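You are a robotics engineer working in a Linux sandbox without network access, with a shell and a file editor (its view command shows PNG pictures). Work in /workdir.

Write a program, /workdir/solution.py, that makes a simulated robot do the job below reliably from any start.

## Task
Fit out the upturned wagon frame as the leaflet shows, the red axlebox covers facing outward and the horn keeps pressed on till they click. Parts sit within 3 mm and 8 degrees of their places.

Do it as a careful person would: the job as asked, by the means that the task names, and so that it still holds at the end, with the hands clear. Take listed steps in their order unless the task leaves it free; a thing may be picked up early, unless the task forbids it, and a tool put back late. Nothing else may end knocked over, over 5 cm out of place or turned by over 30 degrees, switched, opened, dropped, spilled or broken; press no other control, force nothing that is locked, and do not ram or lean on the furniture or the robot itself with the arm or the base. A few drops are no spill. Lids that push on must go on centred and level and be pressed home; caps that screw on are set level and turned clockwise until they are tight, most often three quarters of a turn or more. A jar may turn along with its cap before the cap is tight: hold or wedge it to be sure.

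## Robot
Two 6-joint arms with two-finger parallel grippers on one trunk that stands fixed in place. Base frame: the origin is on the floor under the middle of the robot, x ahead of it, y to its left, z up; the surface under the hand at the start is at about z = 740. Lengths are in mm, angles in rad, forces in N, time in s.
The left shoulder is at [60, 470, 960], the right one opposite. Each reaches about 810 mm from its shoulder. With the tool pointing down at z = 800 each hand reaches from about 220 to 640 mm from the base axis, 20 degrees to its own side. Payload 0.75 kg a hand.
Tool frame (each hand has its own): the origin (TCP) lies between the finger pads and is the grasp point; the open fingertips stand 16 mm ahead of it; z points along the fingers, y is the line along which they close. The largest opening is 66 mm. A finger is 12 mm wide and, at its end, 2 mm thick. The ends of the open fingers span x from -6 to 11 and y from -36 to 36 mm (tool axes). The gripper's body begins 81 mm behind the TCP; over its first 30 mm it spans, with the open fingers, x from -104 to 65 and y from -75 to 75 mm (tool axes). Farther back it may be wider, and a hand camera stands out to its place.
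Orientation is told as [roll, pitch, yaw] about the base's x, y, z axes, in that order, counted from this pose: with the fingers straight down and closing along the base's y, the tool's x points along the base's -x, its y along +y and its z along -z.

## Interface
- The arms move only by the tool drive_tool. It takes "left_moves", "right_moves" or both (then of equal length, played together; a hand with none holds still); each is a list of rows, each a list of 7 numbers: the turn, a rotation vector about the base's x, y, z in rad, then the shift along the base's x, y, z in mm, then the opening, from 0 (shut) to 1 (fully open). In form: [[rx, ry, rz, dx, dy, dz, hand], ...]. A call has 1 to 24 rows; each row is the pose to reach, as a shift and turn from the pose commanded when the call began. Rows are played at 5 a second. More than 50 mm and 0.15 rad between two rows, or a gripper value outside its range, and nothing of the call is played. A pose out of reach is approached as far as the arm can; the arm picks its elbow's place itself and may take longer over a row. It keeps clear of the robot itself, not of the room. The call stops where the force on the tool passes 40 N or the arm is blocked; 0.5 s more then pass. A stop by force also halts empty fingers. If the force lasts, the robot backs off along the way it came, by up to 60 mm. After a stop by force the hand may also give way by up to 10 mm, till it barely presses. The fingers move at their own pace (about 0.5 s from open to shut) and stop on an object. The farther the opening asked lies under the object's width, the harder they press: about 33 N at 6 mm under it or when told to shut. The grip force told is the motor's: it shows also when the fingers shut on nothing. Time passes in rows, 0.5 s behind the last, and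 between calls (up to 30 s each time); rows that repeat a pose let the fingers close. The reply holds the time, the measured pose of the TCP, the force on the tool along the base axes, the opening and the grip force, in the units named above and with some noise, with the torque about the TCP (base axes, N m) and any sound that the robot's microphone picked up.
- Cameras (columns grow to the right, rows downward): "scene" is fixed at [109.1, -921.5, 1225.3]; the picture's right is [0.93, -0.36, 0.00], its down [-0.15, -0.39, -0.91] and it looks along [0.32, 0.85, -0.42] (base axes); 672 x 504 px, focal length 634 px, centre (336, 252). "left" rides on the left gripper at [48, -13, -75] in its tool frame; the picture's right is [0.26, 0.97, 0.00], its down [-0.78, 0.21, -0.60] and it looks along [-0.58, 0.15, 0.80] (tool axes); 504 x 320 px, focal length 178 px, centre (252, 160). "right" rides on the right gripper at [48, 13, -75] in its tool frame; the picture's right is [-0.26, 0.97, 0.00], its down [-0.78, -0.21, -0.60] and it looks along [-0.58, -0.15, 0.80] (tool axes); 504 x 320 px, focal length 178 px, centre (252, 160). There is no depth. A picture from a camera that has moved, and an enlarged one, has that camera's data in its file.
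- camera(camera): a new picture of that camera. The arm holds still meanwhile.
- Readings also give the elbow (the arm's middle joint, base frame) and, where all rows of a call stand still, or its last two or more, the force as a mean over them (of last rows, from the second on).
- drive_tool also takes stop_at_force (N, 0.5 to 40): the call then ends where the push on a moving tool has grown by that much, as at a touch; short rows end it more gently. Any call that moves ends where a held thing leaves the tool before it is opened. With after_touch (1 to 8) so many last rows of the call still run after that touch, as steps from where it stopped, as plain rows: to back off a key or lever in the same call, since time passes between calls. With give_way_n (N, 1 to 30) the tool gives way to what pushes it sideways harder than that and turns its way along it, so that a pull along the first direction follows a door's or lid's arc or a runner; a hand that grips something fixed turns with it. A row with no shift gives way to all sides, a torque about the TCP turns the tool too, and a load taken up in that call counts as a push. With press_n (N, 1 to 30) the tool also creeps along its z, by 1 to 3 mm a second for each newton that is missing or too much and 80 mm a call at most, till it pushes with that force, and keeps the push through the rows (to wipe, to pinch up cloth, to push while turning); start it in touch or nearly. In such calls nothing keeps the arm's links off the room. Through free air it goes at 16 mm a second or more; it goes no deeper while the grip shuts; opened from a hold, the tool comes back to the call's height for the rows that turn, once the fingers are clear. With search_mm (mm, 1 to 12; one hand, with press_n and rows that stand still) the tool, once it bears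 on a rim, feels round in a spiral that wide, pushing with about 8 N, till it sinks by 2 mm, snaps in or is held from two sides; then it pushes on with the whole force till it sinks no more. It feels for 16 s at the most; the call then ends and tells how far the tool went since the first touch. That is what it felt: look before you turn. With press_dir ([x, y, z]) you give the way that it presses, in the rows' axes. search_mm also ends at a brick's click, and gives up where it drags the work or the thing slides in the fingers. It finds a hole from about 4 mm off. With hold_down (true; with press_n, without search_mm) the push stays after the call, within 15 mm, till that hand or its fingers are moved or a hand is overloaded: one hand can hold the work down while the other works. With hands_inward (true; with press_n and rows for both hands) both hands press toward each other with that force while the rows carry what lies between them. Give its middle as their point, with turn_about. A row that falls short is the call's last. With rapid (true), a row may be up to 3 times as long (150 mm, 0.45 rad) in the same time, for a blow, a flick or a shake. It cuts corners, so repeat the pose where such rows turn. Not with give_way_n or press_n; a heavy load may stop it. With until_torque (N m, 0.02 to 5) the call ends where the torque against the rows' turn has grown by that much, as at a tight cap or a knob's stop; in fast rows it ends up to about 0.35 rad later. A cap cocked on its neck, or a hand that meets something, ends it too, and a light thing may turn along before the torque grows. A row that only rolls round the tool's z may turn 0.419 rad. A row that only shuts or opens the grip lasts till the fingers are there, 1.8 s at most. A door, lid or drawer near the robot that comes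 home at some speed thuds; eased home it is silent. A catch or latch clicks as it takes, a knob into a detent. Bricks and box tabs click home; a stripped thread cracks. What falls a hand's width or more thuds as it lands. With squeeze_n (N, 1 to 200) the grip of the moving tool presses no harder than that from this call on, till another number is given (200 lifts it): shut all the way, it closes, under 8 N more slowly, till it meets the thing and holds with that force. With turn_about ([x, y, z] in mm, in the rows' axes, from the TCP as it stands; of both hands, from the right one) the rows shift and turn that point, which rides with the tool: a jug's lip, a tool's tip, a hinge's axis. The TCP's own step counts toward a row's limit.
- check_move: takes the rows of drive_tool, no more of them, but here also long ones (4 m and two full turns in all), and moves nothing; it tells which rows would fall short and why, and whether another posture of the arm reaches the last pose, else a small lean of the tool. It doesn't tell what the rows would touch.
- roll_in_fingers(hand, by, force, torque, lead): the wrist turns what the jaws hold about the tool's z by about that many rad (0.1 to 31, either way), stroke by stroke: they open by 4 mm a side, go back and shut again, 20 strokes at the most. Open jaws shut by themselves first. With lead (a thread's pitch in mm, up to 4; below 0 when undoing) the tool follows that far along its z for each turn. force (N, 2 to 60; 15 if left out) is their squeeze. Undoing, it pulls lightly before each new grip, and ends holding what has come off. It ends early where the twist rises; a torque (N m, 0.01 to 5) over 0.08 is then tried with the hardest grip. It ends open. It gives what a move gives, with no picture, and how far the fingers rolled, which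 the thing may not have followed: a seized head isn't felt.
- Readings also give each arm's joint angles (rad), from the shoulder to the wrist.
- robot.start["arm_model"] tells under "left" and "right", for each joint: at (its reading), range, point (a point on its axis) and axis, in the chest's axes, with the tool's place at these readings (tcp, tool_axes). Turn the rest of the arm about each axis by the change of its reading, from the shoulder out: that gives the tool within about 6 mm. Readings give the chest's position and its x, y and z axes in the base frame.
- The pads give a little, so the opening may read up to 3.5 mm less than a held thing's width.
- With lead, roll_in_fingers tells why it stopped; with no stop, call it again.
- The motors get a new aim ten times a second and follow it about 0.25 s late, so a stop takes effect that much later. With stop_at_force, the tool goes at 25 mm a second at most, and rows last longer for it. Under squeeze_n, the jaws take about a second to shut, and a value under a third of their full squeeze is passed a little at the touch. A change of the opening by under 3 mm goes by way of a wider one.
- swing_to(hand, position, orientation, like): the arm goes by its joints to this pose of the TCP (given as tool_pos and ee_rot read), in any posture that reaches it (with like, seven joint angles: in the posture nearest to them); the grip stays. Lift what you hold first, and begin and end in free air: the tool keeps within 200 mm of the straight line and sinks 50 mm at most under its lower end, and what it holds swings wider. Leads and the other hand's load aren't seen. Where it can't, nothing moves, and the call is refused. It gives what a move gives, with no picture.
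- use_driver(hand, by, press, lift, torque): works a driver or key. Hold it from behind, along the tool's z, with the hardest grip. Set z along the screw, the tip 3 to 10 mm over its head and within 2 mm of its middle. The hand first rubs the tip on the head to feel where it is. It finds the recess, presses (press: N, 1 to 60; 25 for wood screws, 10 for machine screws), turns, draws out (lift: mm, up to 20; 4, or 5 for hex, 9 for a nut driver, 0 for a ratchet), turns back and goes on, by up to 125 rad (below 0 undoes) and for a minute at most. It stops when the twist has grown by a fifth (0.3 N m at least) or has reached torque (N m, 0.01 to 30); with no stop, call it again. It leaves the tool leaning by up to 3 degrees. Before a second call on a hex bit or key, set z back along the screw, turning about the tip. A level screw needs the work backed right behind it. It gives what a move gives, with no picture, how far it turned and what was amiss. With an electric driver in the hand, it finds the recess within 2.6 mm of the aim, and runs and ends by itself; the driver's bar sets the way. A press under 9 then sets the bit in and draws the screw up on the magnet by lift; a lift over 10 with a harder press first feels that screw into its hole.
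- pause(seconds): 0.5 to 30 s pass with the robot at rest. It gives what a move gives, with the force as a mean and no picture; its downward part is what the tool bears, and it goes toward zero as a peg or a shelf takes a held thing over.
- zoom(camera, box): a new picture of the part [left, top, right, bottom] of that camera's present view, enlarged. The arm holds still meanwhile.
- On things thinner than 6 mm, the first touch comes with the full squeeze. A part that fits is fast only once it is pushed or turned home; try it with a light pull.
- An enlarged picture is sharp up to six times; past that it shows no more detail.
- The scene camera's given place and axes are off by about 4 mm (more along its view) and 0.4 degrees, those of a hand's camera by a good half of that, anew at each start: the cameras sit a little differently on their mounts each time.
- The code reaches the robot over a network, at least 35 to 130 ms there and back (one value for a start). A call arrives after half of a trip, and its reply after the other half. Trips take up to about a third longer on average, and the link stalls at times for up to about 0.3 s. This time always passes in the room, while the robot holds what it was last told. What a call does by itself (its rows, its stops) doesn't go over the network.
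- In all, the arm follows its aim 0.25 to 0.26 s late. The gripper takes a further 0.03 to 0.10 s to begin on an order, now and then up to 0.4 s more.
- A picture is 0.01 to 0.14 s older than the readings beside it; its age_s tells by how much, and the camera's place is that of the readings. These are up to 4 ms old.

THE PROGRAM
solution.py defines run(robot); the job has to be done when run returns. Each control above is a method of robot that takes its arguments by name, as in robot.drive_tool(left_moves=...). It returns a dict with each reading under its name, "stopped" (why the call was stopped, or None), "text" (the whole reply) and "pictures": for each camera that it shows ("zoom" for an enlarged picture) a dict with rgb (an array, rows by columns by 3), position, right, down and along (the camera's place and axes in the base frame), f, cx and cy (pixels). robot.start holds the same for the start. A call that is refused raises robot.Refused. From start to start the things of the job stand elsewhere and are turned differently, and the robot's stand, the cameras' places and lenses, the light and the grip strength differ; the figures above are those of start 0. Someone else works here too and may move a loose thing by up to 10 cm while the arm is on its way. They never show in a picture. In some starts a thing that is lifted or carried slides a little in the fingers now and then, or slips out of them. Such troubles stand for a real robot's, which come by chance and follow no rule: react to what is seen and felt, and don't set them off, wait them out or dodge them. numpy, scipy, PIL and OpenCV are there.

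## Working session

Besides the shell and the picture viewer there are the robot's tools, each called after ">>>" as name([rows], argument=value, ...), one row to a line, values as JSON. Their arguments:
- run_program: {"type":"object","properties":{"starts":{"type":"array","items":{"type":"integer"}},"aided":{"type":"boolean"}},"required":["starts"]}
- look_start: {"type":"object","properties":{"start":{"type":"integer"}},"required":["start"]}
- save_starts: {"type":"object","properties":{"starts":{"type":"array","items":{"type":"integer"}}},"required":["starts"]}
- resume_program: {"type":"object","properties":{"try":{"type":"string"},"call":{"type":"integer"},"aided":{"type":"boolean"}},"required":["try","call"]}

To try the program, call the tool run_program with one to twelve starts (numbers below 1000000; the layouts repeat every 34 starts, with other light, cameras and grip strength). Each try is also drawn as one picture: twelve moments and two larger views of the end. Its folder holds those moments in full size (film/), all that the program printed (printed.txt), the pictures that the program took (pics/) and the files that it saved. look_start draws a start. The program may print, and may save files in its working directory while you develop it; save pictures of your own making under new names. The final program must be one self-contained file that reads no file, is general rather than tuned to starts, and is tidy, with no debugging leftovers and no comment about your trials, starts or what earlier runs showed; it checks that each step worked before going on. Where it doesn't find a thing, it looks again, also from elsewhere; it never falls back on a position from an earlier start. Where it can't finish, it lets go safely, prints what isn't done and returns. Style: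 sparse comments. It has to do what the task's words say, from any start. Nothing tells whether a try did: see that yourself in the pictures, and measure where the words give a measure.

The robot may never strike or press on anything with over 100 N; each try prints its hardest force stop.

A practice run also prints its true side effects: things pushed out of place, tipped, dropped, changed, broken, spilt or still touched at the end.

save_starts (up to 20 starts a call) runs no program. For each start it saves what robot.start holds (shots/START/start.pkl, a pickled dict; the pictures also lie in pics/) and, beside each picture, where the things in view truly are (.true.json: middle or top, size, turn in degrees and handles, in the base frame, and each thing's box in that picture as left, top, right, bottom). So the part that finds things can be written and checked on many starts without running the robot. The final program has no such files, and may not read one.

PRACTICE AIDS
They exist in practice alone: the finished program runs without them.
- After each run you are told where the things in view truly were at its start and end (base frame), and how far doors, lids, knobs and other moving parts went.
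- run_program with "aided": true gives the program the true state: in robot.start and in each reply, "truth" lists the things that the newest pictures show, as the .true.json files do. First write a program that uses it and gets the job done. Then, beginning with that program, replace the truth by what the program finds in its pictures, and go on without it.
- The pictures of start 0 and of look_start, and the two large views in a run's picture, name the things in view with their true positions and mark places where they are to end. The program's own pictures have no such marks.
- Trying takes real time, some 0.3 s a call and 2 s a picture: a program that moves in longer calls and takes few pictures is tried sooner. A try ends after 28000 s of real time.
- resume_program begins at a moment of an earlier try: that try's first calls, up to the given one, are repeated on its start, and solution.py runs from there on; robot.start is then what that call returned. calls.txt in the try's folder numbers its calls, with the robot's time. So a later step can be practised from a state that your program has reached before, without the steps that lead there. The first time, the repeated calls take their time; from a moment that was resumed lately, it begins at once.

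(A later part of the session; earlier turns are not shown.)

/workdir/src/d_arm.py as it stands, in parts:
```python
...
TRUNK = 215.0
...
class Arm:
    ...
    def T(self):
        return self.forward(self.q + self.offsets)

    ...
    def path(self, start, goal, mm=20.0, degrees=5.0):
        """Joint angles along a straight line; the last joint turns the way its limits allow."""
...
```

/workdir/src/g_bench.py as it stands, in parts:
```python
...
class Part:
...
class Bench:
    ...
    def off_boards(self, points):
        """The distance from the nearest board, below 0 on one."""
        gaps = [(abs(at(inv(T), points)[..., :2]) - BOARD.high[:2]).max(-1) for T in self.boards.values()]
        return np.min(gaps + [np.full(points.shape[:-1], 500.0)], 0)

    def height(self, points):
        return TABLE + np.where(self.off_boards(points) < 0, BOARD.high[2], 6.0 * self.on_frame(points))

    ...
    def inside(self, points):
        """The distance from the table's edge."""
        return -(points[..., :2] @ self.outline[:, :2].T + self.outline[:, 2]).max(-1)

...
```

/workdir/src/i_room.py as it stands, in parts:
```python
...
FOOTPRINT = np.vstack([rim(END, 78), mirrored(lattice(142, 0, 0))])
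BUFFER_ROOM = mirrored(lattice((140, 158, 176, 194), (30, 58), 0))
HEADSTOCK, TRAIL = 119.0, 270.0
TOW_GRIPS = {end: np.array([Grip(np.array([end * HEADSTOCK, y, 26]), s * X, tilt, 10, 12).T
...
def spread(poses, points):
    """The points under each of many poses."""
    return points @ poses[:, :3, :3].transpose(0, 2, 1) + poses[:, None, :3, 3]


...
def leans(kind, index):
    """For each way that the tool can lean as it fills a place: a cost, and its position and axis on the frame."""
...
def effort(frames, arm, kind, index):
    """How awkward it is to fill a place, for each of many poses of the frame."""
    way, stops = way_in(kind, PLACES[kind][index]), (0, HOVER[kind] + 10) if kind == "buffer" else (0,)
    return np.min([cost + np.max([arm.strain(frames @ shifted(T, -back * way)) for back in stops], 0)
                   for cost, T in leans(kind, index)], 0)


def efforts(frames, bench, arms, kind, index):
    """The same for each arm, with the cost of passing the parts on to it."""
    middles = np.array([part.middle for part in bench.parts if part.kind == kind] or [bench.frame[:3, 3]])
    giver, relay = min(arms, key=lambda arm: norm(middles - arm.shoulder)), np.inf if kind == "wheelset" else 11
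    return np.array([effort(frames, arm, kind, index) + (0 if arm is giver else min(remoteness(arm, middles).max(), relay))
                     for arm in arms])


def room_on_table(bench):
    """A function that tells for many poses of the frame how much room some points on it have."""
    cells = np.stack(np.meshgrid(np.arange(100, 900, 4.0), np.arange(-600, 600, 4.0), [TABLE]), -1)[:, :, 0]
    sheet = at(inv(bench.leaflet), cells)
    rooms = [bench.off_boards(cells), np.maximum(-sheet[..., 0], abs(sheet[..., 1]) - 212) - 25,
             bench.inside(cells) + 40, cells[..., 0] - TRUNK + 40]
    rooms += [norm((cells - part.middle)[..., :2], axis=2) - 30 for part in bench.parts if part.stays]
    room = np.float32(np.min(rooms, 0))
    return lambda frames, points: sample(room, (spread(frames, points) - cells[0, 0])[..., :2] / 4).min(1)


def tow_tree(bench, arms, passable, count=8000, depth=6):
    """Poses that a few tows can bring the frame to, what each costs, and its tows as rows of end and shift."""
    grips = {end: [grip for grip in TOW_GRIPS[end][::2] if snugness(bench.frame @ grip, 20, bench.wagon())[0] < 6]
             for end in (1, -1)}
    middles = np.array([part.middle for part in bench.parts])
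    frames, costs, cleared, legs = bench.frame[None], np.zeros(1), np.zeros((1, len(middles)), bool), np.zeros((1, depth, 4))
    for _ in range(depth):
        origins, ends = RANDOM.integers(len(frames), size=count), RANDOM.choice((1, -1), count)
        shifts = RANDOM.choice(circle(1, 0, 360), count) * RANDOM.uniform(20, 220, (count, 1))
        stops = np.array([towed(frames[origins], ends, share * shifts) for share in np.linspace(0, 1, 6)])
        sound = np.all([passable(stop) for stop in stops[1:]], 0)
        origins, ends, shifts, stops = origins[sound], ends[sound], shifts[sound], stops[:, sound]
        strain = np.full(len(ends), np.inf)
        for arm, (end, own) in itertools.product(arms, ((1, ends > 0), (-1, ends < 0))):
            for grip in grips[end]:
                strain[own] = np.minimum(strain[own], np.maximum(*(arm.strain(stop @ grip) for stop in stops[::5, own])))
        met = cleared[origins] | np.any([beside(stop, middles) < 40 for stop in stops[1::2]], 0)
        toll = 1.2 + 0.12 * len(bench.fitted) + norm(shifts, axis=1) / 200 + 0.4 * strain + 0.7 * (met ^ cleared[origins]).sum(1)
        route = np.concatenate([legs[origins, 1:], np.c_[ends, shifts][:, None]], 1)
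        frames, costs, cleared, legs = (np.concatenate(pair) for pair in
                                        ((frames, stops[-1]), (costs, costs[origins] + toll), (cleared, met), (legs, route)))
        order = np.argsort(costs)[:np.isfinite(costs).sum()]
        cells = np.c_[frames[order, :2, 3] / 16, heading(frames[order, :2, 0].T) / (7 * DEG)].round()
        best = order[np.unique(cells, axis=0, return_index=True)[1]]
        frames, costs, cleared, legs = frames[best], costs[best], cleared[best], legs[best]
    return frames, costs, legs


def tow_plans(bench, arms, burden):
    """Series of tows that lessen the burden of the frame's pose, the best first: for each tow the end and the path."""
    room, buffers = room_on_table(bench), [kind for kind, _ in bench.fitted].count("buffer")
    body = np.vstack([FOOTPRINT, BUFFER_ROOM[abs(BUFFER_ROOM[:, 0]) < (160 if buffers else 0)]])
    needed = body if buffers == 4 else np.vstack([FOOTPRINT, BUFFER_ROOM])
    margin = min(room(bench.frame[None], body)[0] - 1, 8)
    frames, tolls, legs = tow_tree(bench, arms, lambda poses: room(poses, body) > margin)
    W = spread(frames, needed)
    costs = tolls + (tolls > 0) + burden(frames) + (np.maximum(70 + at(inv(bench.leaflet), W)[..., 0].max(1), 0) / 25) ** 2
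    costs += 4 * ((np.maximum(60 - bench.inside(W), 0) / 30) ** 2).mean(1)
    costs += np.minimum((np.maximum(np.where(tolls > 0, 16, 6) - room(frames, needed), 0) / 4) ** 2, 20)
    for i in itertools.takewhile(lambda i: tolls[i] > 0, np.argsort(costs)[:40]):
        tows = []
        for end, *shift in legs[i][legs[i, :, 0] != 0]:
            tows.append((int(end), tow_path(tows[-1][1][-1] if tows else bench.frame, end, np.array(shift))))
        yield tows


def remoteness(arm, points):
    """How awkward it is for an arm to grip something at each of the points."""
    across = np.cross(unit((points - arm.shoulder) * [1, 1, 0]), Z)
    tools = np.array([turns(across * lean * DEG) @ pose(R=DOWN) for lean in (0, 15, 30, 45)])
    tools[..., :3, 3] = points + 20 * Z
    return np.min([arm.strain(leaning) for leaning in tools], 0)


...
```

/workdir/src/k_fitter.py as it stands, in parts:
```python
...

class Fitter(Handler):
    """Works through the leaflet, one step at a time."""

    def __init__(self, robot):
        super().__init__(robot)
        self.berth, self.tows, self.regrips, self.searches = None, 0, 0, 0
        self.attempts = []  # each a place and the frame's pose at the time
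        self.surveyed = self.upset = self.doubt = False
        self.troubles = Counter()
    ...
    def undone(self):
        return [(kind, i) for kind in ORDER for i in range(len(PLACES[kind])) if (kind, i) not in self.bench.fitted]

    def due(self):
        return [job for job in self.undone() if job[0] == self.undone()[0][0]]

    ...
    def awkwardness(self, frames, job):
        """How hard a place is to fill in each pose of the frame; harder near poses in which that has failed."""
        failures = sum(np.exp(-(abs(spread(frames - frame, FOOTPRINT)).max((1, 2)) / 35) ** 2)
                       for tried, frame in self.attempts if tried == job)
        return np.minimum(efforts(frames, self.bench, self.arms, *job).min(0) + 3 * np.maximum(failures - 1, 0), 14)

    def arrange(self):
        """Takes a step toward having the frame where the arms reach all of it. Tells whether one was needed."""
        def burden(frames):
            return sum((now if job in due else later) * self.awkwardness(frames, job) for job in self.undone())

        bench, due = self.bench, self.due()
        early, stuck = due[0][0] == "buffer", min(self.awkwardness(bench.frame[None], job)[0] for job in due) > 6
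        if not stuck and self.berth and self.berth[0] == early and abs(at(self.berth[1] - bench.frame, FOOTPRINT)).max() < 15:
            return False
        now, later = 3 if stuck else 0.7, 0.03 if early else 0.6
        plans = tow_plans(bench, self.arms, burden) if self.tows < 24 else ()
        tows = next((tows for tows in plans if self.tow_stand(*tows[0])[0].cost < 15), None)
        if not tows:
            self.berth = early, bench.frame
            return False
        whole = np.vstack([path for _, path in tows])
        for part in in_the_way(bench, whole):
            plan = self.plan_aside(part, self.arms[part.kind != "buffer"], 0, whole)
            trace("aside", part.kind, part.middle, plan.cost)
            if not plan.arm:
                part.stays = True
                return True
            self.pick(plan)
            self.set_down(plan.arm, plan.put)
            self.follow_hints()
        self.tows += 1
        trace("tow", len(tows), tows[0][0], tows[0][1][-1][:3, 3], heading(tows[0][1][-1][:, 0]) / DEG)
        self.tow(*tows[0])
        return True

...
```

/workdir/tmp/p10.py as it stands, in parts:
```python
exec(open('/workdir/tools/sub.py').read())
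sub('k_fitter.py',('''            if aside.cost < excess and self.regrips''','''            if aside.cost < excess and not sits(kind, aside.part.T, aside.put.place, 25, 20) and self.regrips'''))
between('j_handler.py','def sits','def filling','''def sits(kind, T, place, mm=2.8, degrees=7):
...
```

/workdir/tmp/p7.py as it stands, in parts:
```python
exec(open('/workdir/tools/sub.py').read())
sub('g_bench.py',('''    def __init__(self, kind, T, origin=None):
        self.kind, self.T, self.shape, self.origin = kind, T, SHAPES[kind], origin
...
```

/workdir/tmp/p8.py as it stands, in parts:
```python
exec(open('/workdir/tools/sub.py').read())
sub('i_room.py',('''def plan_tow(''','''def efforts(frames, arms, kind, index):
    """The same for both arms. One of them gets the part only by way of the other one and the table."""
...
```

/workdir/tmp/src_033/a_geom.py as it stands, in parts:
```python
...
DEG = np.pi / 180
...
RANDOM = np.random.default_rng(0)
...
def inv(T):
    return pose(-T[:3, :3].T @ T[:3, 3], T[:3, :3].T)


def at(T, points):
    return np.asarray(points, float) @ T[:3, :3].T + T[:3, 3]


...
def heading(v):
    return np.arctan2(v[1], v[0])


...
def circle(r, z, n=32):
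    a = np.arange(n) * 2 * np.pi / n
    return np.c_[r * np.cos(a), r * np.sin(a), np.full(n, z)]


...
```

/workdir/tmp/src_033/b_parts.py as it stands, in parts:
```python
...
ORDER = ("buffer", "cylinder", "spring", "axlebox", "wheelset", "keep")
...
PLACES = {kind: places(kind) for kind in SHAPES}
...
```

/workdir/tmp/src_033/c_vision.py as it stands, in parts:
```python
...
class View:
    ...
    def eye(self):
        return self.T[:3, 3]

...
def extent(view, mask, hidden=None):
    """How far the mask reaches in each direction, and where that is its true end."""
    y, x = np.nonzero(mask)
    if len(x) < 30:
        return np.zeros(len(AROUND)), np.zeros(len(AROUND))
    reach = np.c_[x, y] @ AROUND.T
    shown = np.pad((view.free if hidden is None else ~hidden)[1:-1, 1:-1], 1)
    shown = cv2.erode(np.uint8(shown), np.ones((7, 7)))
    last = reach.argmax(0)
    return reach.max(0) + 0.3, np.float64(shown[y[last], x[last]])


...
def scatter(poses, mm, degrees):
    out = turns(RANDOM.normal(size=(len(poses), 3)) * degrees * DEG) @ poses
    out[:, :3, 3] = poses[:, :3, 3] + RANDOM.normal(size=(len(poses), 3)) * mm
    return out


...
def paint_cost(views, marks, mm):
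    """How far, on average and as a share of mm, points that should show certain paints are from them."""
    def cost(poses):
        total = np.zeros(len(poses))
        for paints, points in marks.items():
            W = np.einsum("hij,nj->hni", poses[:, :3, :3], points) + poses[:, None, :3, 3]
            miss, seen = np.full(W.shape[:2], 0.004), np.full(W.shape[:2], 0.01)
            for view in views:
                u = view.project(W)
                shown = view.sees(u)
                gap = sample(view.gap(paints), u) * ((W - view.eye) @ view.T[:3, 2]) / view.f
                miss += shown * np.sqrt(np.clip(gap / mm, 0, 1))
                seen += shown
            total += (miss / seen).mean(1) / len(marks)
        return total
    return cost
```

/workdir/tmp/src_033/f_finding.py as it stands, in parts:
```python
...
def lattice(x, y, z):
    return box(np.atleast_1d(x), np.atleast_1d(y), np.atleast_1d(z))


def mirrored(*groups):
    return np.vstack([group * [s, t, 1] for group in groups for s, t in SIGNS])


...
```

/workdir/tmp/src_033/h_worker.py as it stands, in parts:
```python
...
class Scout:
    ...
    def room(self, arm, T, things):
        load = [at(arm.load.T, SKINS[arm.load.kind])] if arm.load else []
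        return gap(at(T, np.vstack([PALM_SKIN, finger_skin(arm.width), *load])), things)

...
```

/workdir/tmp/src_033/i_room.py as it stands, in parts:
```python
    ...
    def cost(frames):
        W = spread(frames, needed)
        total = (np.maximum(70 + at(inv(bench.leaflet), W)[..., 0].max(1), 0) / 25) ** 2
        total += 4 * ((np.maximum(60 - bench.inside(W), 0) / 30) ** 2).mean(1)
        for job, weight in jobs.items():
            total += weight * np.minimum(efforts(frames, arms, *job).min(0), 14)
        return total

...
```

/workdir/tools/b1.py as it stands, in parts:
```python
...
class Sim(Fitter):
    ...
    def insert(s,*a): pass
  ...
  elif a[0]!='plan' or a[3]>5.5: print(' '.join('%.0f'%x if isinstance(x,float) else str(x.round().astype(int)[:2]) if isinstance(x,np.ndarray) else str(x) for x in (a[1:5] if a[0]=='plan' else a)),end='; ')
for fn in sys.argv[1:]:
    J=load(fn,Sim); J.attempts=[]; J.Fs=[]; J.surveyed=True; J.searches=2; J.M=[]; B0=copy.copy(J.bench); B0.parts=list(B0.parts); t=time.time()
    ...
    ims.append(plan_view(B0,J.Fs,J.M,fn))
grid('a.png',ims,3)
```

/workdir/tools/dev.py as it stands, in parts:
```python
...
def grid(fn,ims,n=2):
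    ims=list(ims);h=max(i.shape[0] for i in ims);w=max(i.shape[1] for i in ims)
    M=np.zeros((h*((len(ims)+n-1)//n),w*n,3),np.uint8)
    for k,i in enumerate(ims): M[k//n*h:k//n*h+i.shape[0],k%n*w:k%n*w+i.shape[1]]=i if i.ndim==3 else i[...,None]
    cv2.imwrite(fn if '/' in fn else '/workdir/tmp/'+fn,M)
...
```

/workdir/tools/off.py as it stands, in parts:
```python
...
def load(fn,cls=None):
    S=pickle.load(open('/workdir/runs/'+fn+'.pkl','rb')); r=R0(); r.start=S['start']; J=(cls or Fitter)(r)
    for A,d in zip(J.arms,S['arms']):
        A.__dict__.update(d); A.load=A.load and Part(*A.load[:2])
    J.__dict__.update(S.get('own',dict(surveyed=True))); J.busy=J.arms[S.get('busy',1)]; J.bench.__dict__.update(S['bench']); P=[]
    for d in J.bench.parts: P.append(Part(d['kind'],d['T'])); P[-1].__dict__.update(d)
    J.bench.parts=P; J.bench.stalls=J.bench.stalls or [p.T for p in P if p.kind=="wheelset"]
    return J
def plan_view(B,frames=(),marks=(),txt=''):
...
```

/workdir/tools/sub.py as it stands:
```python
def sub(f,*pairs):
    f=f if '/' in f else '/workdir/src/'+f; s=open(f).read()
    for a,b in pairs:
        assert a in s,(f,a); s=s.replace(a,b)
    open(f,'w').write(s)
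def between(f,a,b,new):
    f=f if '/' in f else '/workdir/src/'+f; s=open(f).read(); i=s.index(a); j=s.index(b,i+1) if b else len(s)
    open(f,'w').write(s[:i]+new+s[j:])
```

```bash
cd /workdir; export OMP_NUM_THREADS=1; cat tmp/o1 | tail -2; cat > tmp/x.py <<'E'
exec(open('/workdir/tools/off.py').read())
Part.stays=False
ims=[]
for fn in ['033_start7/S188','033_start2/S189','033_start5/S188','031_start15/S192']:
    J=load(fn); B=J.bench; J.attempts=[]; room=room_on_table(B); body=np.vstack([FOOTPRINT,BUFFER_ROOM[abs(BUFFER_ROOM[:,0])<160]])
    t=time.time(); m=min(room(B.frame[None],body)[0]-1,8); F,c,legs=tow_tree(B,J.arms,lambda P:room(P,body)>m); print(fn,len(F),time.time()-t,np.quantile(c,[.1,.5,.9]),np.bincount((legs[:,:,0]!=0).sum(1)))
    E=np.array([np.minimum(effort(F,J.arms[0],'buffer',i),14) for i in range(4)]); ok=room(F,np.vstack([FOOTPRINT,BUFFER_ROOM]))>14
    G=np.array([np.minimum(effort(F,J.arms[k!='wheelset'],k,i),14) for k in ORDER[1:] for i in range(len(PLACES[k]))])
    sh=[]
    for name,e in (('01',E[:2].sum(0)+99*~ok),('23',E[2:].sum(0)+99*~ok),('all',E.sum(0)+99*~ok),('rest',G.sum(0))):
        i=np.argmin(e+.5*c); print('  ',name,F[i,:2,3].round(),round(heading(F[i,:,0])/DEG),'toll %.1f'%c[i],(E if name!='rest' else G)[:,i].round(1)); sh.append(F[i])
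    ims.append(plan_view(B,sh[2:],txt=fn))
grid('a.png',ims,2)
print([(round(c,1),(np.arcsin(T[:2,2])/DEG).round().astype(int).tolist()) for c,T in leans('buffer',0)])
E
python tmp/x.py | sed 's/np.float64//g'
```

```text
aatow 1 -1 [448  59] 49; g1; atow 2 -1 [448 -26] 66; g0; tow 1 1 [375 -36] 93; g0; spring 3 7 right; rTROUBLE a spring is not to be found; TROUBLE a spring is not to be found; TROUBLE a spring is not to be found; TROUBLE a spring is not to be found; TROUBLE a spring is not to be found; 
== 033_start3/S188 16s tows 3 left 11
033_start7/S188 1245 1.0005271434783936 [ 4.27  6.93 10.6 ] [  1 152 570 338 135  41   8]
   01 [430. -63.] 132 toll 4.9 [ 0.2  0.  14.  14. ]
   23 [430. -63.] 132 toll 4.9 [ 0.2  0.  14.  14. ]
   all [430. -63.] 132 toll 4.9 [ 0.2  0.  14.  14. ]
   rest [348. -86.] 93 toll 7.6 [0.  0.1 0.8 0.  0.  0.1 0.3 0.  0.  0.1 1.9 0.  0.5 0.  0. ]
033_start2/S189 1231 1.0847012996673584 [ 4.4   7.67 11.74] [  1 116 411 389 201  96  17]
   01 [471. 105.] -126 toll 6.4 [1.2 0.1 0.7 0. ]
   23 [541. 117.] -91 toll 1.3 [14.  14.   0.2  0. ]
   all [442. 105.] -125 toll 6.6 [0.9 0.5 0.2 0. ]
   rest [412. -14.] -5 toll 9.2 [ 0.2 14.   0.7  4.   0.  14.   0.2  6.3  0.   1.   0.1  3.3  0.2  0.5  0. ]
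033_start5/S188 622 1.0313034057617188 [ 3.13  7.67 12.31] [  1 118 154 109 111  90  39]
   01 [507. -64.] -166 toll 10.7 [ 4.3  1.  14.  14. ]
   23 [496. -66.] -143 toll 6.4 [14.  14.  14.   2.6]
   all [507. -64.] -166 toll 10.7 [ 4.3  1.  14.  14. ]
   rest [402. -32.] -100 toll 17.0 [ 0.1  0.2  0.   2.9  0.8  0.1  0.   1.3  0.4  1.2  0.1  0.1  0.  14.   2.4]
031_start15/S192 1225 0.9108054637908936 [ 3.82  8.01 11.65] [  1  95 319 352 298 135  25]
   01 [448.  72.] -141 toll 6.3 [1.1 0.9 1.4 0.1]
   23 [448.  49.] -125 toll 6.6 [4.3 1.3 0.7 0. ]
   all [448.  72.] -141 toll 6.3 [1.1 0.9 1.4 0.1]
   rest [409. -40.] -167 toll 10.4 [0.1 0.  0.6 0.7 3.4 0.  0.8 0.2 1.7 0.5 1.7 0.  0.2 0.7 5.1]
[(0.0, [0, -12]), (0.0, [0, 0]), (0.0, [0, 6]), (0.0, [0, 18]), (0.2, [0, 30]), (0.2, [0, -48]), ((0.1), [0, -30]), (0.0, [0, -24]), ((1.0), [0, 36]), (0.3, [-8, -36]), ((0.6), [-8, -24]), (0.3, [-8, -12]), (0.3, [-8, 0]), (0.3, [-8, 6]), ((0.5), [-8, 18]), (0.3, [-8, 30]), (0.3, [-8, -47]), ((0.3), [8, 0]), (0.5, [8, 6]), (0.5, [8, -12]), ((1.1), [8, 18]), ((4.8), [8, -30]), ((1.0), [8, -18]), (1.0, [-15, -40]), (1.0, [-15, -35]), (1.0, [-15, -23]), (1.0, [-15, -12]), (1.0, [-15, 0]), (1.0, [-15, 6]), (1.0, [-15, 17]), (1.0, [-15, 29]), ((2.2), [-15, 40]), ((1.2), [15, 0]), ((1.9), [15, 6]), ((1.9), [15, -6]), (4.0, [-30, -31]), (4.0, [-30, -21]), (4.0, [-30, -10]), (4.0, [-30, 0]), (4.0, [-30, 5]), (4.0, [-30, 16]), (4.0, [-30, 26])]
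```

View /workdir/tmp/a.png

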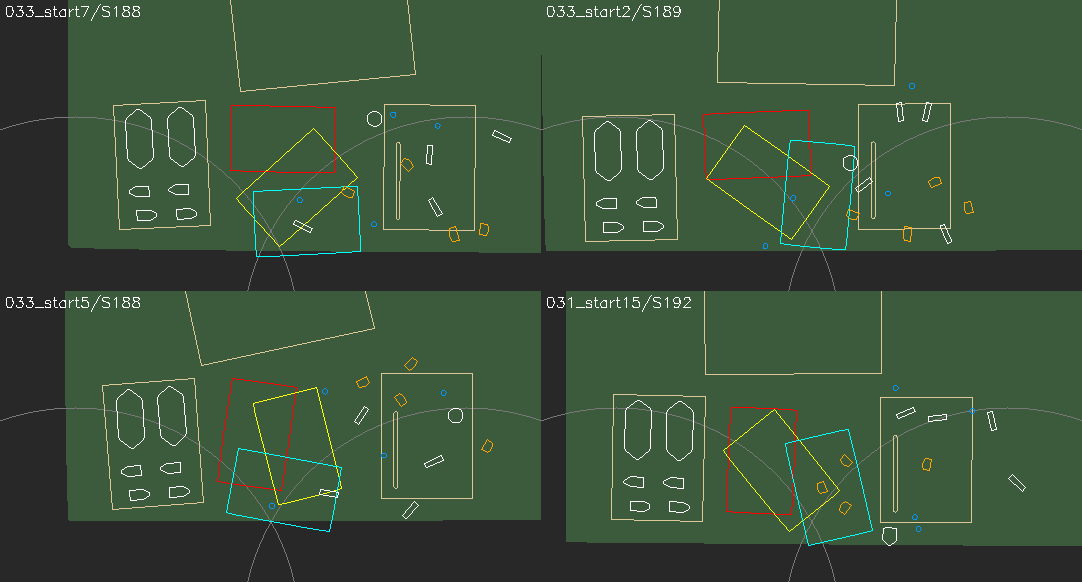

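```bash
cd /workdir; export OMP_NUM_THREADS=1; python - <<'E'
import sys; sys.path.insert(0,'tools')
from sub import *
sub('i_room.py',('''BUFFER_ROOM = mirrored(lattice((140, 158, 176, 194), (30, 58), 0))
''','''BUFFER_ROOM = lattice(0, (-14, 14), (3, 21, 39, 57))  # in a buffer's axes; the last two rows for bringing it in
'''),
('''    return np.array([effort(frames, arm, kind, index) + (0 if arm is giver else min(remoteness(arm, middles).max(), relay))
                     for arm in arms])
''','''    costs = np.array([effort(frames, arm, kind, index) + (0 if arm is giver else min(remoteness(arm, middles).max(), relay))
                      for arm in arms])
    if kind == "buffer":
        room = bench.room(spread(frames, at(PLACES[kind][index], BUFFER_ROOM))).min(1)
        costs += (np.maximum(10 - room, 0) / 3) ** 2
    return costs
'''),
('''    sheet = at(inv(bench.leaflet), cells)
    rooms = [bench.off_boards(cells), np.maximum(-sheet[..., 0], abs(sheet[..., 1]) - 212) - 25,
             bench.inside(cells) + 40, cells[..., 0] - TRUNK + 40]
''','''    rooms = [bench.room(cells), bench.inside(cells) + 45, cells[..., 0] - TRUNK + 30]
'''),
('count=8000, depth=6','count=9000, depth=9'),
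('''        origins, ends = RANDOM.integers(len(frames), size=count), RANDOM.choice((1, -1), count)
        shifts = RANDOM.choice(circle(1, 0, 360), count) * RANDOM.uniform(20, 220, (count, 1))
''','''        sectors = (heading(frames[:, :2, 0].T) / 0.25 + 13).astype(int)
        rarity = 1 / np.bincount(sectors)[sectors]
        origins, ends = RANDOM.choice(len(frames), count, p=rarity / rarity.sum()), RANDOM.choice((1, -1), count)
        shifts = RANDOM.choice(circle(1, 0, 360), count) * RANDOM.triangular(20, 50, 250, (count, 1))
'''))
between('i_room.py','    room, buffers = room_on_table','        tows = []','''    def cost(poses):
        W = spread(poses, body)
        return (burden(poses) + (np.maximum(85 + at(inv(bench.leaflet), W)[..., 0].max(1), 0) / 30) ** 2
                + 3 * ((np.maximum(60 - bench.inside(W), 0) / 30) ** 2).mean(1))

    room, buffer = room_on_table(bench), BUFFER_ROOM[BUFFER_ROOM[:, 2] < 30]
    body = np.vstack([FOOTPRINT] + [at(PLACES[kind][i], buffer) for kind, i in bench.fitted if kind == "buffer"])
    margin = min(room(bench.frame[None], body)[0] - 1, 8)
    frames, tolls, legs = tow_tree(bench, arms, lambda poses: room(poses, body) > margin)
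    tolls = np.where(tolls > 0, tolls + 1 + (np.maximum(16 - room(frames, body), 0) / 6) ** 2, np.inf)
    best = np.argsort(tolls + cost(frames))[:80]
    errors = scatter(np.array([np.eye(4)] * 5), (4, 4, 0), (0, 0, 2.5))
    outcomes = frames[best, None] @ np.concatenate([errors, np.linalg.inv(errors)])
    gains = cost(bench.frame[None]) - tolls[best] - cost(outcomes.reshape(-1, 4, 4)).reshape(len(best), -1).mean(1)
    for i in best[np.argsort(-gains)[:(gains > 0).sum()]]:
''')
sub('g_bench.py',('''    def height(self, points):''','''    def room(self, points):
        """How much room the boards and the leaflet leave."""
        sheet = at(inv(self.leaflet), points)
        return np.minimum(self.off_boards(points), np.maximum(-sheet[..., 0], abs(sheet[..., 1]) - 212) - 20)

    def height(self, points):'''))
sub('k_fitter.py',('''            return sum((now if job in due else later) * self.awkwardness(frames, job) for job in self.undone())
''','''            return sum(weight * self.awkwardness(frames, job) for job, weight in weights.items())
'''),
('''        early, stuck = due[0][0] == "buffer", min(''','''        phase, stuck = PHASES[due[0][0]], min('''),
('self.berth[0] == early','self.berth[0] == phase'),('self.berth = early,','self.berth = phase,'),
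('''        now, later = 3 if stuck else 0.7, 0.03 if early else 0.6
''','''        weights = {job: 3 if stuck and job in due else 0.7 if PHASES[job[0]] == phase else 0.03 + 0.27 * phase
                   for job in self.undone()}
'''),
('''class Fitter(Handler):''','''PHASES = dict(zip(ORDER, (0, 1, 1, 1, 2, 2)))  # the frame is placed anew for each


class Fitter(Handler):'''))
E
sed -i "s/grid('a.png',ims,3)/grid(os.environ.get('OUT','a.png'),ims,3)/; s/^for fn in sys.argv\[1:\]:/def first(r):\n    for n in states(r):\n        B=load(f'{r}\/S{n}').bench\n        if not any(B.missing(k) for k in ORDER): return f'{r}\/S{n}'\nfor fn in sys.argv[1:]:\n    fn=fn if '\/' in fn else first(fn)/" tools/b1.py
(OUT=b.png python tools/b1.py 033_start7 033_start1 033_start2 033_start3 > tmp/o1 2>&1 &) ; python tools/b1.py 033_start12 033_start5 033_start6 031_start15; sleep 20; cat tmp/o1
```

```text
aaatow 3 -1 [389   9] -21; g0; aatow 2 1 [358 -76] -55; g1; tow 1 -1 [396 -79] -67; g0; aatow 6 -1 [ 358 -122] -49; g0; tow 4 1 [414 -36] -13; g2; tow 4 -1 [ 396 -156] 28; g0; tow 2 1 [ 343 -123] 50; g2; tow 1 -1 [393 -99] 60; g0; tow 1 1 [359 -83] 75; g1; 
== 033_start12/S314 60s tows 9 left 0
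aaaaatow 7 1 [470  20] 179; g0; tow 8 1 [466  39] 171; g0; tow 4 1 [451 -97] -139; g0; tow 1 1 [505 -89] -141; g0; tow 8 1 [580 -88] -122; g0; tow 5 1 [510  42] -168; g1; tow 3 1 [455 -91] -137; g1; atow 4 1 [603 -86] -97; g0; tow 2 1 [535 -29] -122; g0; tow 1 -1 [445 -60] -92; g2; axlebox 1 10 right; rkeep 2 7 right; 
== 033_start5/S188 48s tows 10 left 0
aaatow 2 1 [421  80] -126; g1; tow 1 -1 [438  60] -137; g0; aatow 2 1 [460  24] -122; g0; tow 1 -1 [364 -29] -93; g0; keep 1 inf None; regrasp inf None None; FETCH; keep 1 8 right; r
== 033_start6/S188 35s tows 4 left 0
aatow 2 1 [405  14] -151; g0; tow 1 -1 [446  74] -139; g0; aaside cylinder [ 294 -187] 14; tow 2 -1 [339  85] -100; g0; tow 1 1 [364   7] -90; g0; spring 2 6 right; tow 2 1 [460  35] -57; g1; tow 1 -1 [431  -8] -38; g0; 
== 031_start15/S192 33s tows 6 left 0
aaatow 2 1 [487 -51] 112; g1; tow 1 -1 [438 -59] 94; g0; tow 3 1 [508 -89] 66; g3; tow 2 -1 [420 -33] 28; g0; tow 1 -1 [466  28] 2; g0; atow 3 -1 [420 -97] 37; g0; tow 1 -1 [423 -55] 14; g0; rkeep 0 6 right; 
== 033_start7/S188 45s tows 7 left 0
aaatow 3 1 [419   3] -123; g1; tow 1 -1 [460   7] -137; g1; atow 2 -1 [349  12] -100; g1; tow 1 1 [376 -40] -89; g0; spring 1 6 right; rraxlebox 1 6 right; rkeep 1 inf None; regrasp 14 [ 326 -293] [ 396 -338]; keep 1 6 right; r
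== 033_start1/S188 40s tows 4 left 0
aatow 2 -1 [552 153] -95; g0; tow 1 1 [450 108] -123; g4; aaatow 1 -1 [358  65] -98; g0; tow 4 -1 [454  69] -131; g0; tow 2 1 [455 105] -138; g0; tow 2 1 [424  89] -137; g0; tow 2 -1 [460  60] -151; g1; tow 1 -1 [407 -13] -172; g5; axlebox 3 8 right; tow 3 1 [403 124] 142; g0; tow 3 1 [406 155] 129; g0; tow 1 -1 [361  84] 101; g5; keep 3 7 right; r
== 033_start2/S189 49s tows 11 left 0
aaatow 1 -1 [451  58] 51; g1; atow 2 1 [356  33] 80; g0; tow 1 -1 [378 -40] 88; g0; spring 2 7 right; rrkeep 2 inf None; regrasp 10 [ 746 -278] [ 554 -346]; 
== 033_start3/S258 35s tows 3 left 0
```

```bash
cd /workdir && ls && wc -l src/*.py exp/*.py
```

```text
build.py
exp
pics
runs
shots
solution.py
src
start0
tmp
tools
   206 src/a_geom.py
   122 src/b_parts.py
   278 src/c_vision.py
   278 src/d_arm.py
    57 src/e_calibration.py
   286 src/f_finding.py
   108 src/g_bench.py
   213 src/h_worker.py
   118 src/i_grips.py
   178 src/i_room.py
   275 src/j_handler.py
   231 src/k_fitter.py
    41 exp/base.py
    16 exp/e1.py
    16 exp/e10.py
     3 exp/e11.py
    35 exp/e12.py
     7 exp/e13.py
     7 exp/e14.py
    10 exp/e15.py
    16 exp/e16.py
     5 exp/e17.py
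    17 exp/e18.py
    30 exp/e2.py
    39 exp/e3.py
    30 exp/e4.py
    16 exp/e5.py
     6 exp/e6.py
    13 exp/e7.py
    17 exp/e8.py
    18 exp/e9.py
    14 exp/full.py
    62 exp/log.py
  2768 total
```

```bash
cd /workdir && cat src/k_fitter.py
```

```text
# ---------------------------------------------------------------- the job

PHASES = dict(zip(ORDER, (0, 1, 1, 1, 2, 2)))  # the frame is placed anew for each


class Fitter(Handler):
    """Works through the leaflet, one step at a time."""

    def __init__(self, robot):
        super().__init__(robot)
        self.berth, self.tows, self.regrips, self.searches = None, 0, 0, 0
        self.attempts = []  # each a place and the frame's pose at the time
        self.surveyed = self.upset = self.doubt = False
        self.troubles = Counter()
        self.mishaps = Trouble, robot.Refused, ValueError, LookupError, cv2.error  # the last come from fits to odd pictures

    @property
    def stage(self):
        return self.surveyed + len(self.bench.fitted)

    @property
    def whim(self):
        return np.clip(1.5 * (self.troubles[self.stage] - 1), 0, 6)

    def undone(self):
        return [(kind, i) for kind in ORDER for i in range(len(PLACES[kind])) if (kind, i) not in self.bench.fitted]

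    def due(self):
        return [job for job in self.undone() if job[0] == self.undone()[0][0]]

    def verify(self, kind, index, arm=None):
        """Notes whether a part is seen to sit in its place, starting with the arm that is above it."""
        bench, place, views = self.bench, PLACES[kind][index], []
        bench.fitted.discard((kind, index))
        point = at(bench.frame, place[:3, 3])
        for attempt in range(3):
            if attempt or not arm:
                arm = arm or self.nearest(point)
                self.go(arm, self.viewpoint(arm, point, 125 + 0.4 * SPANS[kind], views), OPEN)
            whole = arm.look()
            views.append(arm.look_at(point, SPANS[kind] + 5))
            frame = self.check_frame(arm, [whole, views[-1]], [(SHAPES[kind], bench.frame @ place)])
            prior = belief(0.6 + 2 * abs(way_in(kind, place)), 3, frame[:3, :3])
            found = refit(kind, frame @ place, views[-1:], bench.wagon(frame), prior)
            miss = step_to(found.T, matched(kind, found.T, frame @ place))
            trace("verify", kind, index, found.score, miss[:3] @ frame[:3, :3], miss[3:] / DEG)
            if found.score > 0.5 and sits(kind, found.T, frame @ place):
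                return bench.fitted.add((kind, index))
        if found.score > 0.6:
            bench.parts.append(Part(kind, found.T))
        else:
            bench.hints.append((kind, found.T))
        raise Trouble(f"a {kind} doesn't sit in its place")

    def plan_aside(self, part, taker, index, frames):
        """A move that stands the part where an arm can well take it on to a place."""
        plans = [Plan()]
        for arm in self.arms:
            if norm(part.middle - arm.shoulder) < arm.stretch + arm.hand:
                goals, penalties = set_down_poses(self.bench, part, arm, taker, index, frames)
                plans.append(plan_move(arm, part, goals, self.bench, self.whim, penalties, limit=40))
        return min(plans, key=lambda plan: plan.cost)

    def awkwardness(self, frames, job):
        """How hard a place is to fill in each pose of the frame; harder near poses in which that has failed."""
        failures = sum(np.exp(-(abs(spread(frames - frame, FOOTPRINT)).max((1, 2)) / 35) ** 2)
                       for tried, frame in self.attempts if tried == job)
        return np.minimum(efforts(frames, self.bench, self.arms, *job).min(0) + 3 * np.maximum(failures - 1, 0), 14)

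    def arrange(self):
        """Takes a step toward having the frame where the arms reach all of it. Tells whether one was needed."""
        def burden(frames):
            return sum(weight * self.awkwardness(frames, job) for job, weight in weights.items())

        bench, due = self.bench, self.due()
        phase, stuck = PHASES[due[0][0]], min(self.awkwardness(bench.frame[None], job)[0] for job in due) > 6
        if not stuck and self.berth and self.berth[0] == phase and abs(at(self.berth[1] - bench.frame, FOOTPRINT)).max() < 15:
            return False
        weights = {job: 3 if stuck and job in due else 0.7 if PHASES[job[0]] == phase else 0.03 + 0.27 * phase
                   for job in self.undone()}
        plans = tow_plans(bench, self.arms, burden) if self.tows < 24 else ()
        tows = next((tows for tows in plans if self.tow_stand(*tows[0])[0].cost < 15), None)
        if not tows:
            self.berth = phase, bench.frame
            return False
        whole = np.vstack([path for _, path in tows])
        for part in in_the_way(bench, whole):
            plan = self.plan_aside(part, self.arms[part.kind != "buffer"], 0, whole)
            trace("aside", part.kind, part.middle, plan.cost)
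            if not plan.arm:
                part.stays = True
                return True
            self.pick(plan)
            self.set_down(plan.arm, plan.put)
            self.follow_hints()
        self.tows += 1
        trace("tow", len(tows), tows[0][0], tows[0][1][-1][:3, 3], heading(tows[0][1][-1][:, 0]) / DEG)
        self.tow(*tows[0])
        return True

    def fit_next(self):
        bench = self.bench
        awkward = {job: self.awkwardness(bench.frame[None], job)[0] for job in self.due()}
        kind, index = max(awkward, key=lambda job: awkward[job] if awkward[job] < 6 else -awkward[job])
        place, parts = bench.frame @ PLACES[kind][index], [part for part in bench.parts if part.kind == kind]
        approach = -(HOVER[kind] + 8) * way_in(kind, place)
        plan = min((plan_move(arm, part, place @ SYMMETRIES[kind], bench, self.whim, care=1.5, approach=approach)
                    for part in parts for arm in self.arms), key=lambda plan: plan.cost)
        trace("plan", kind, index, plan.cost, plan.arm and plan.arm.name, plan.arm and plan.part.middle,
              plan.arm and np.array([angle(stand.T[:3, 2], -Z) / DEG for stand in (plan.pick, plan.put)]))
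        taker = self.arms[efforts(bench.frame[None], bench, self.arms, kind, index).argmin()]
        excess = plan.cost - 1.5 * min(effort(bench.frame[None], taker, kind, index)[0], 6) - 2
        if excess > 1:
            aside = min((self.plan_aside(part, taker, index, bench.frame[None]) for part in parts), key=lambda plan: plan.cost)
            trace("regrasp", aside.cost, aside.arm and aside.part.middle, aside.arm and aside.put.T[:3, 3])
            if aside.cost < excess and not sits(kind, aside.part.T, aside.put.place, 25, 20) and self.regrips < (2 if plan.arm else 3):
                self.regrips += 1
                self.pick(aside)
                return self.set_down(aside.arm, aside.put)
        far = [part for part in parts if remoteness(self.nearest(part.middle), part.middle[None])[0] > 1]
        if not plan.arm and self.regrips < 5 and any(self.fetch(part) for part in far):
            self.regrips += 1
            return
        self.regrips = 0
        if not plan.arm:
            self.attempts += [((kind, index), bench.frame)] * 2
            for part in bench.parts:
                part.stays = False
            raise Trouble(f"no way to bring a {kind} to its place")
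        self.pick(plan)
        self.attempts.append(((kind, index), bench.frame))
        self.insert(plan.arm, PLACES[kind][index], plan.put)
        plan.arm.jaws(OPEN)
        self.verify(kind, index, plan.arm)

    def follow_hints(self):
        while self.bench.hints:
            kind, T = self.bench.hints.pop()
            self.inspect((kind,), T)

    def audit(self):
        """Looks again at the fitted parts that nothing holds down."""
        fitted = self.bench.fitted
        covers = {"spring": lambda i: ("axlebox", i), "axlebox": lambda i: ("wheelset", i // 2)}
        for kind, i in sorted(fitted, key=lambda job: at(self.bench.frame, PLACES[job[0]][job[1]][:3, 3])[1]):
            if kind not in covers or covers[kind](i) not in fitted:
                self.verify(kind, i)
        self.doubt = False

    def recover(self):
        """Gets the hand up and empty, and finds the frame again."""
        arm, bench = self.busy, self.bench
        arm.rest()
        if arm.load and arm.width < 4:
            bench.hints.append((arm.load.kind, arm.T @ arm.load.T))
            arm.load = None
        if not arm.load and arm.opening < arm.width + 1:
            arm.jaws(arm.width + 10)
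        if arm.T[2, 3] < TABLE + 130:
            self.lift(arm, min(TABLE + 140 - arm.T[2, 3], 80))
        if arm.load and arm.load.kind == "wheelset":  # it blocks the view
            self.get_rid(arm)
        if self.surveyed:
            self.find_frame(arm)
        if arm.load:
            self.get_rid(arm)
        self.upset = False

    def get_rid(self, arm):
        """Sets the load down wherever its present grip allows."""
        bench, load = self.bench, arm.load
        goals, costs = set_down_poses(bench, Part(load.kind, arm.T @ load.T), arm, arm, 0, bench.frame[None])
        tools = (goals[:, None] @ SYMMETRIES[load.kind][::3] @ inv(load.T)).reshape(-1, 4, 4)
        hand = np.vstack([PALM.hull, *(at(T, shape.hull) for shape, T in fingers_at(np.eye(4), arm.width + 9))])
        drops = np.maximum(bench.height(tools[:, :3, 3]) + 1.5 - spread(tools, hand)[..., 2].min(1), 0)
        tools[:, 2, 3] += drops
        costs = np.repeat(costs, len(tools) // len(goals)) + arm.strain(tools) + 2 * drops
        stand = best_stand(arm, tools, costs, np.full(len(tools), arm.width + 1), bench.things(), costs.min() + 15)
        if stand.T is None:
            raise Trouble(f"the {load.kind} can't be set down")
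        stand.place = stand.T @ load.T
        self.set_down(arm, stand)

    def lower(self, arm):
        """Sets the load down on whatever is below it."""
        self.press(arm, shifted(arm.T, (TABLE - arm.T[2, 3]) * Z), -Z, 4, 4)
        self.let_go(arm, arm.width + 10)

    def step(self):
        bench = self.bench
        if self.upset:
            self.recover()
        elif not self.surveyed:
            self.bench = Bench()
            self.survey(self.arms[::-1], self.calibrate())
            self.surveyed = True
        elif bench.hints:
            self.follow_hints()
        elif self.doubt:
            self.audit()
        elif any(bench.missing(kind) > 0 for kind in ORDER) and self.searches < 2:
            self.searches += 1
            self.survey(self.arms[::-1], vary=1.0)
        elif not any(part.kind == self.undone()[0][0] for part in bench.parts):
            self.searches = 1
            raise Trouble(f"a {self.undone()[0][0]} is not to be found")
        elif not self.arrange():
            self.fit_next()
            self.doubt = not self.undone()

    def knock_off(self, arm):
        """Leaves the hand empty and out of the way."""
        for put_down in (self.get_rid, self.get_rid, self.lower):
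            with suppress(*self.mishaps):
                if arm.load:
                    put_down(arm)
                return self.park(arm)

    def work(self):
        while (self.undone() or self.doubt or self.upset) and self.troubles[self.stage] < 14:
            try:
                self.step()
            except self.mishaps as trouble:
                trace("TROUBLE", trouble)
                self.troubles[self.stage] += 1
                self.upset, self.searches = True, min(self.searches, 1)
                self.doubt |= not self.busy.synced and self.busy.width > 4
        for arm in sorted(self.arms, key=lambda arm: arm is not self.busy):
            self.knock_off(arm)
        left = Counter(kind for kind, _ in self.undone())
        print("Not fitted: " + ", ".join(f"{count} x {kind}" for kind, count in left.items()) if left else "All parts are fitted.")
```

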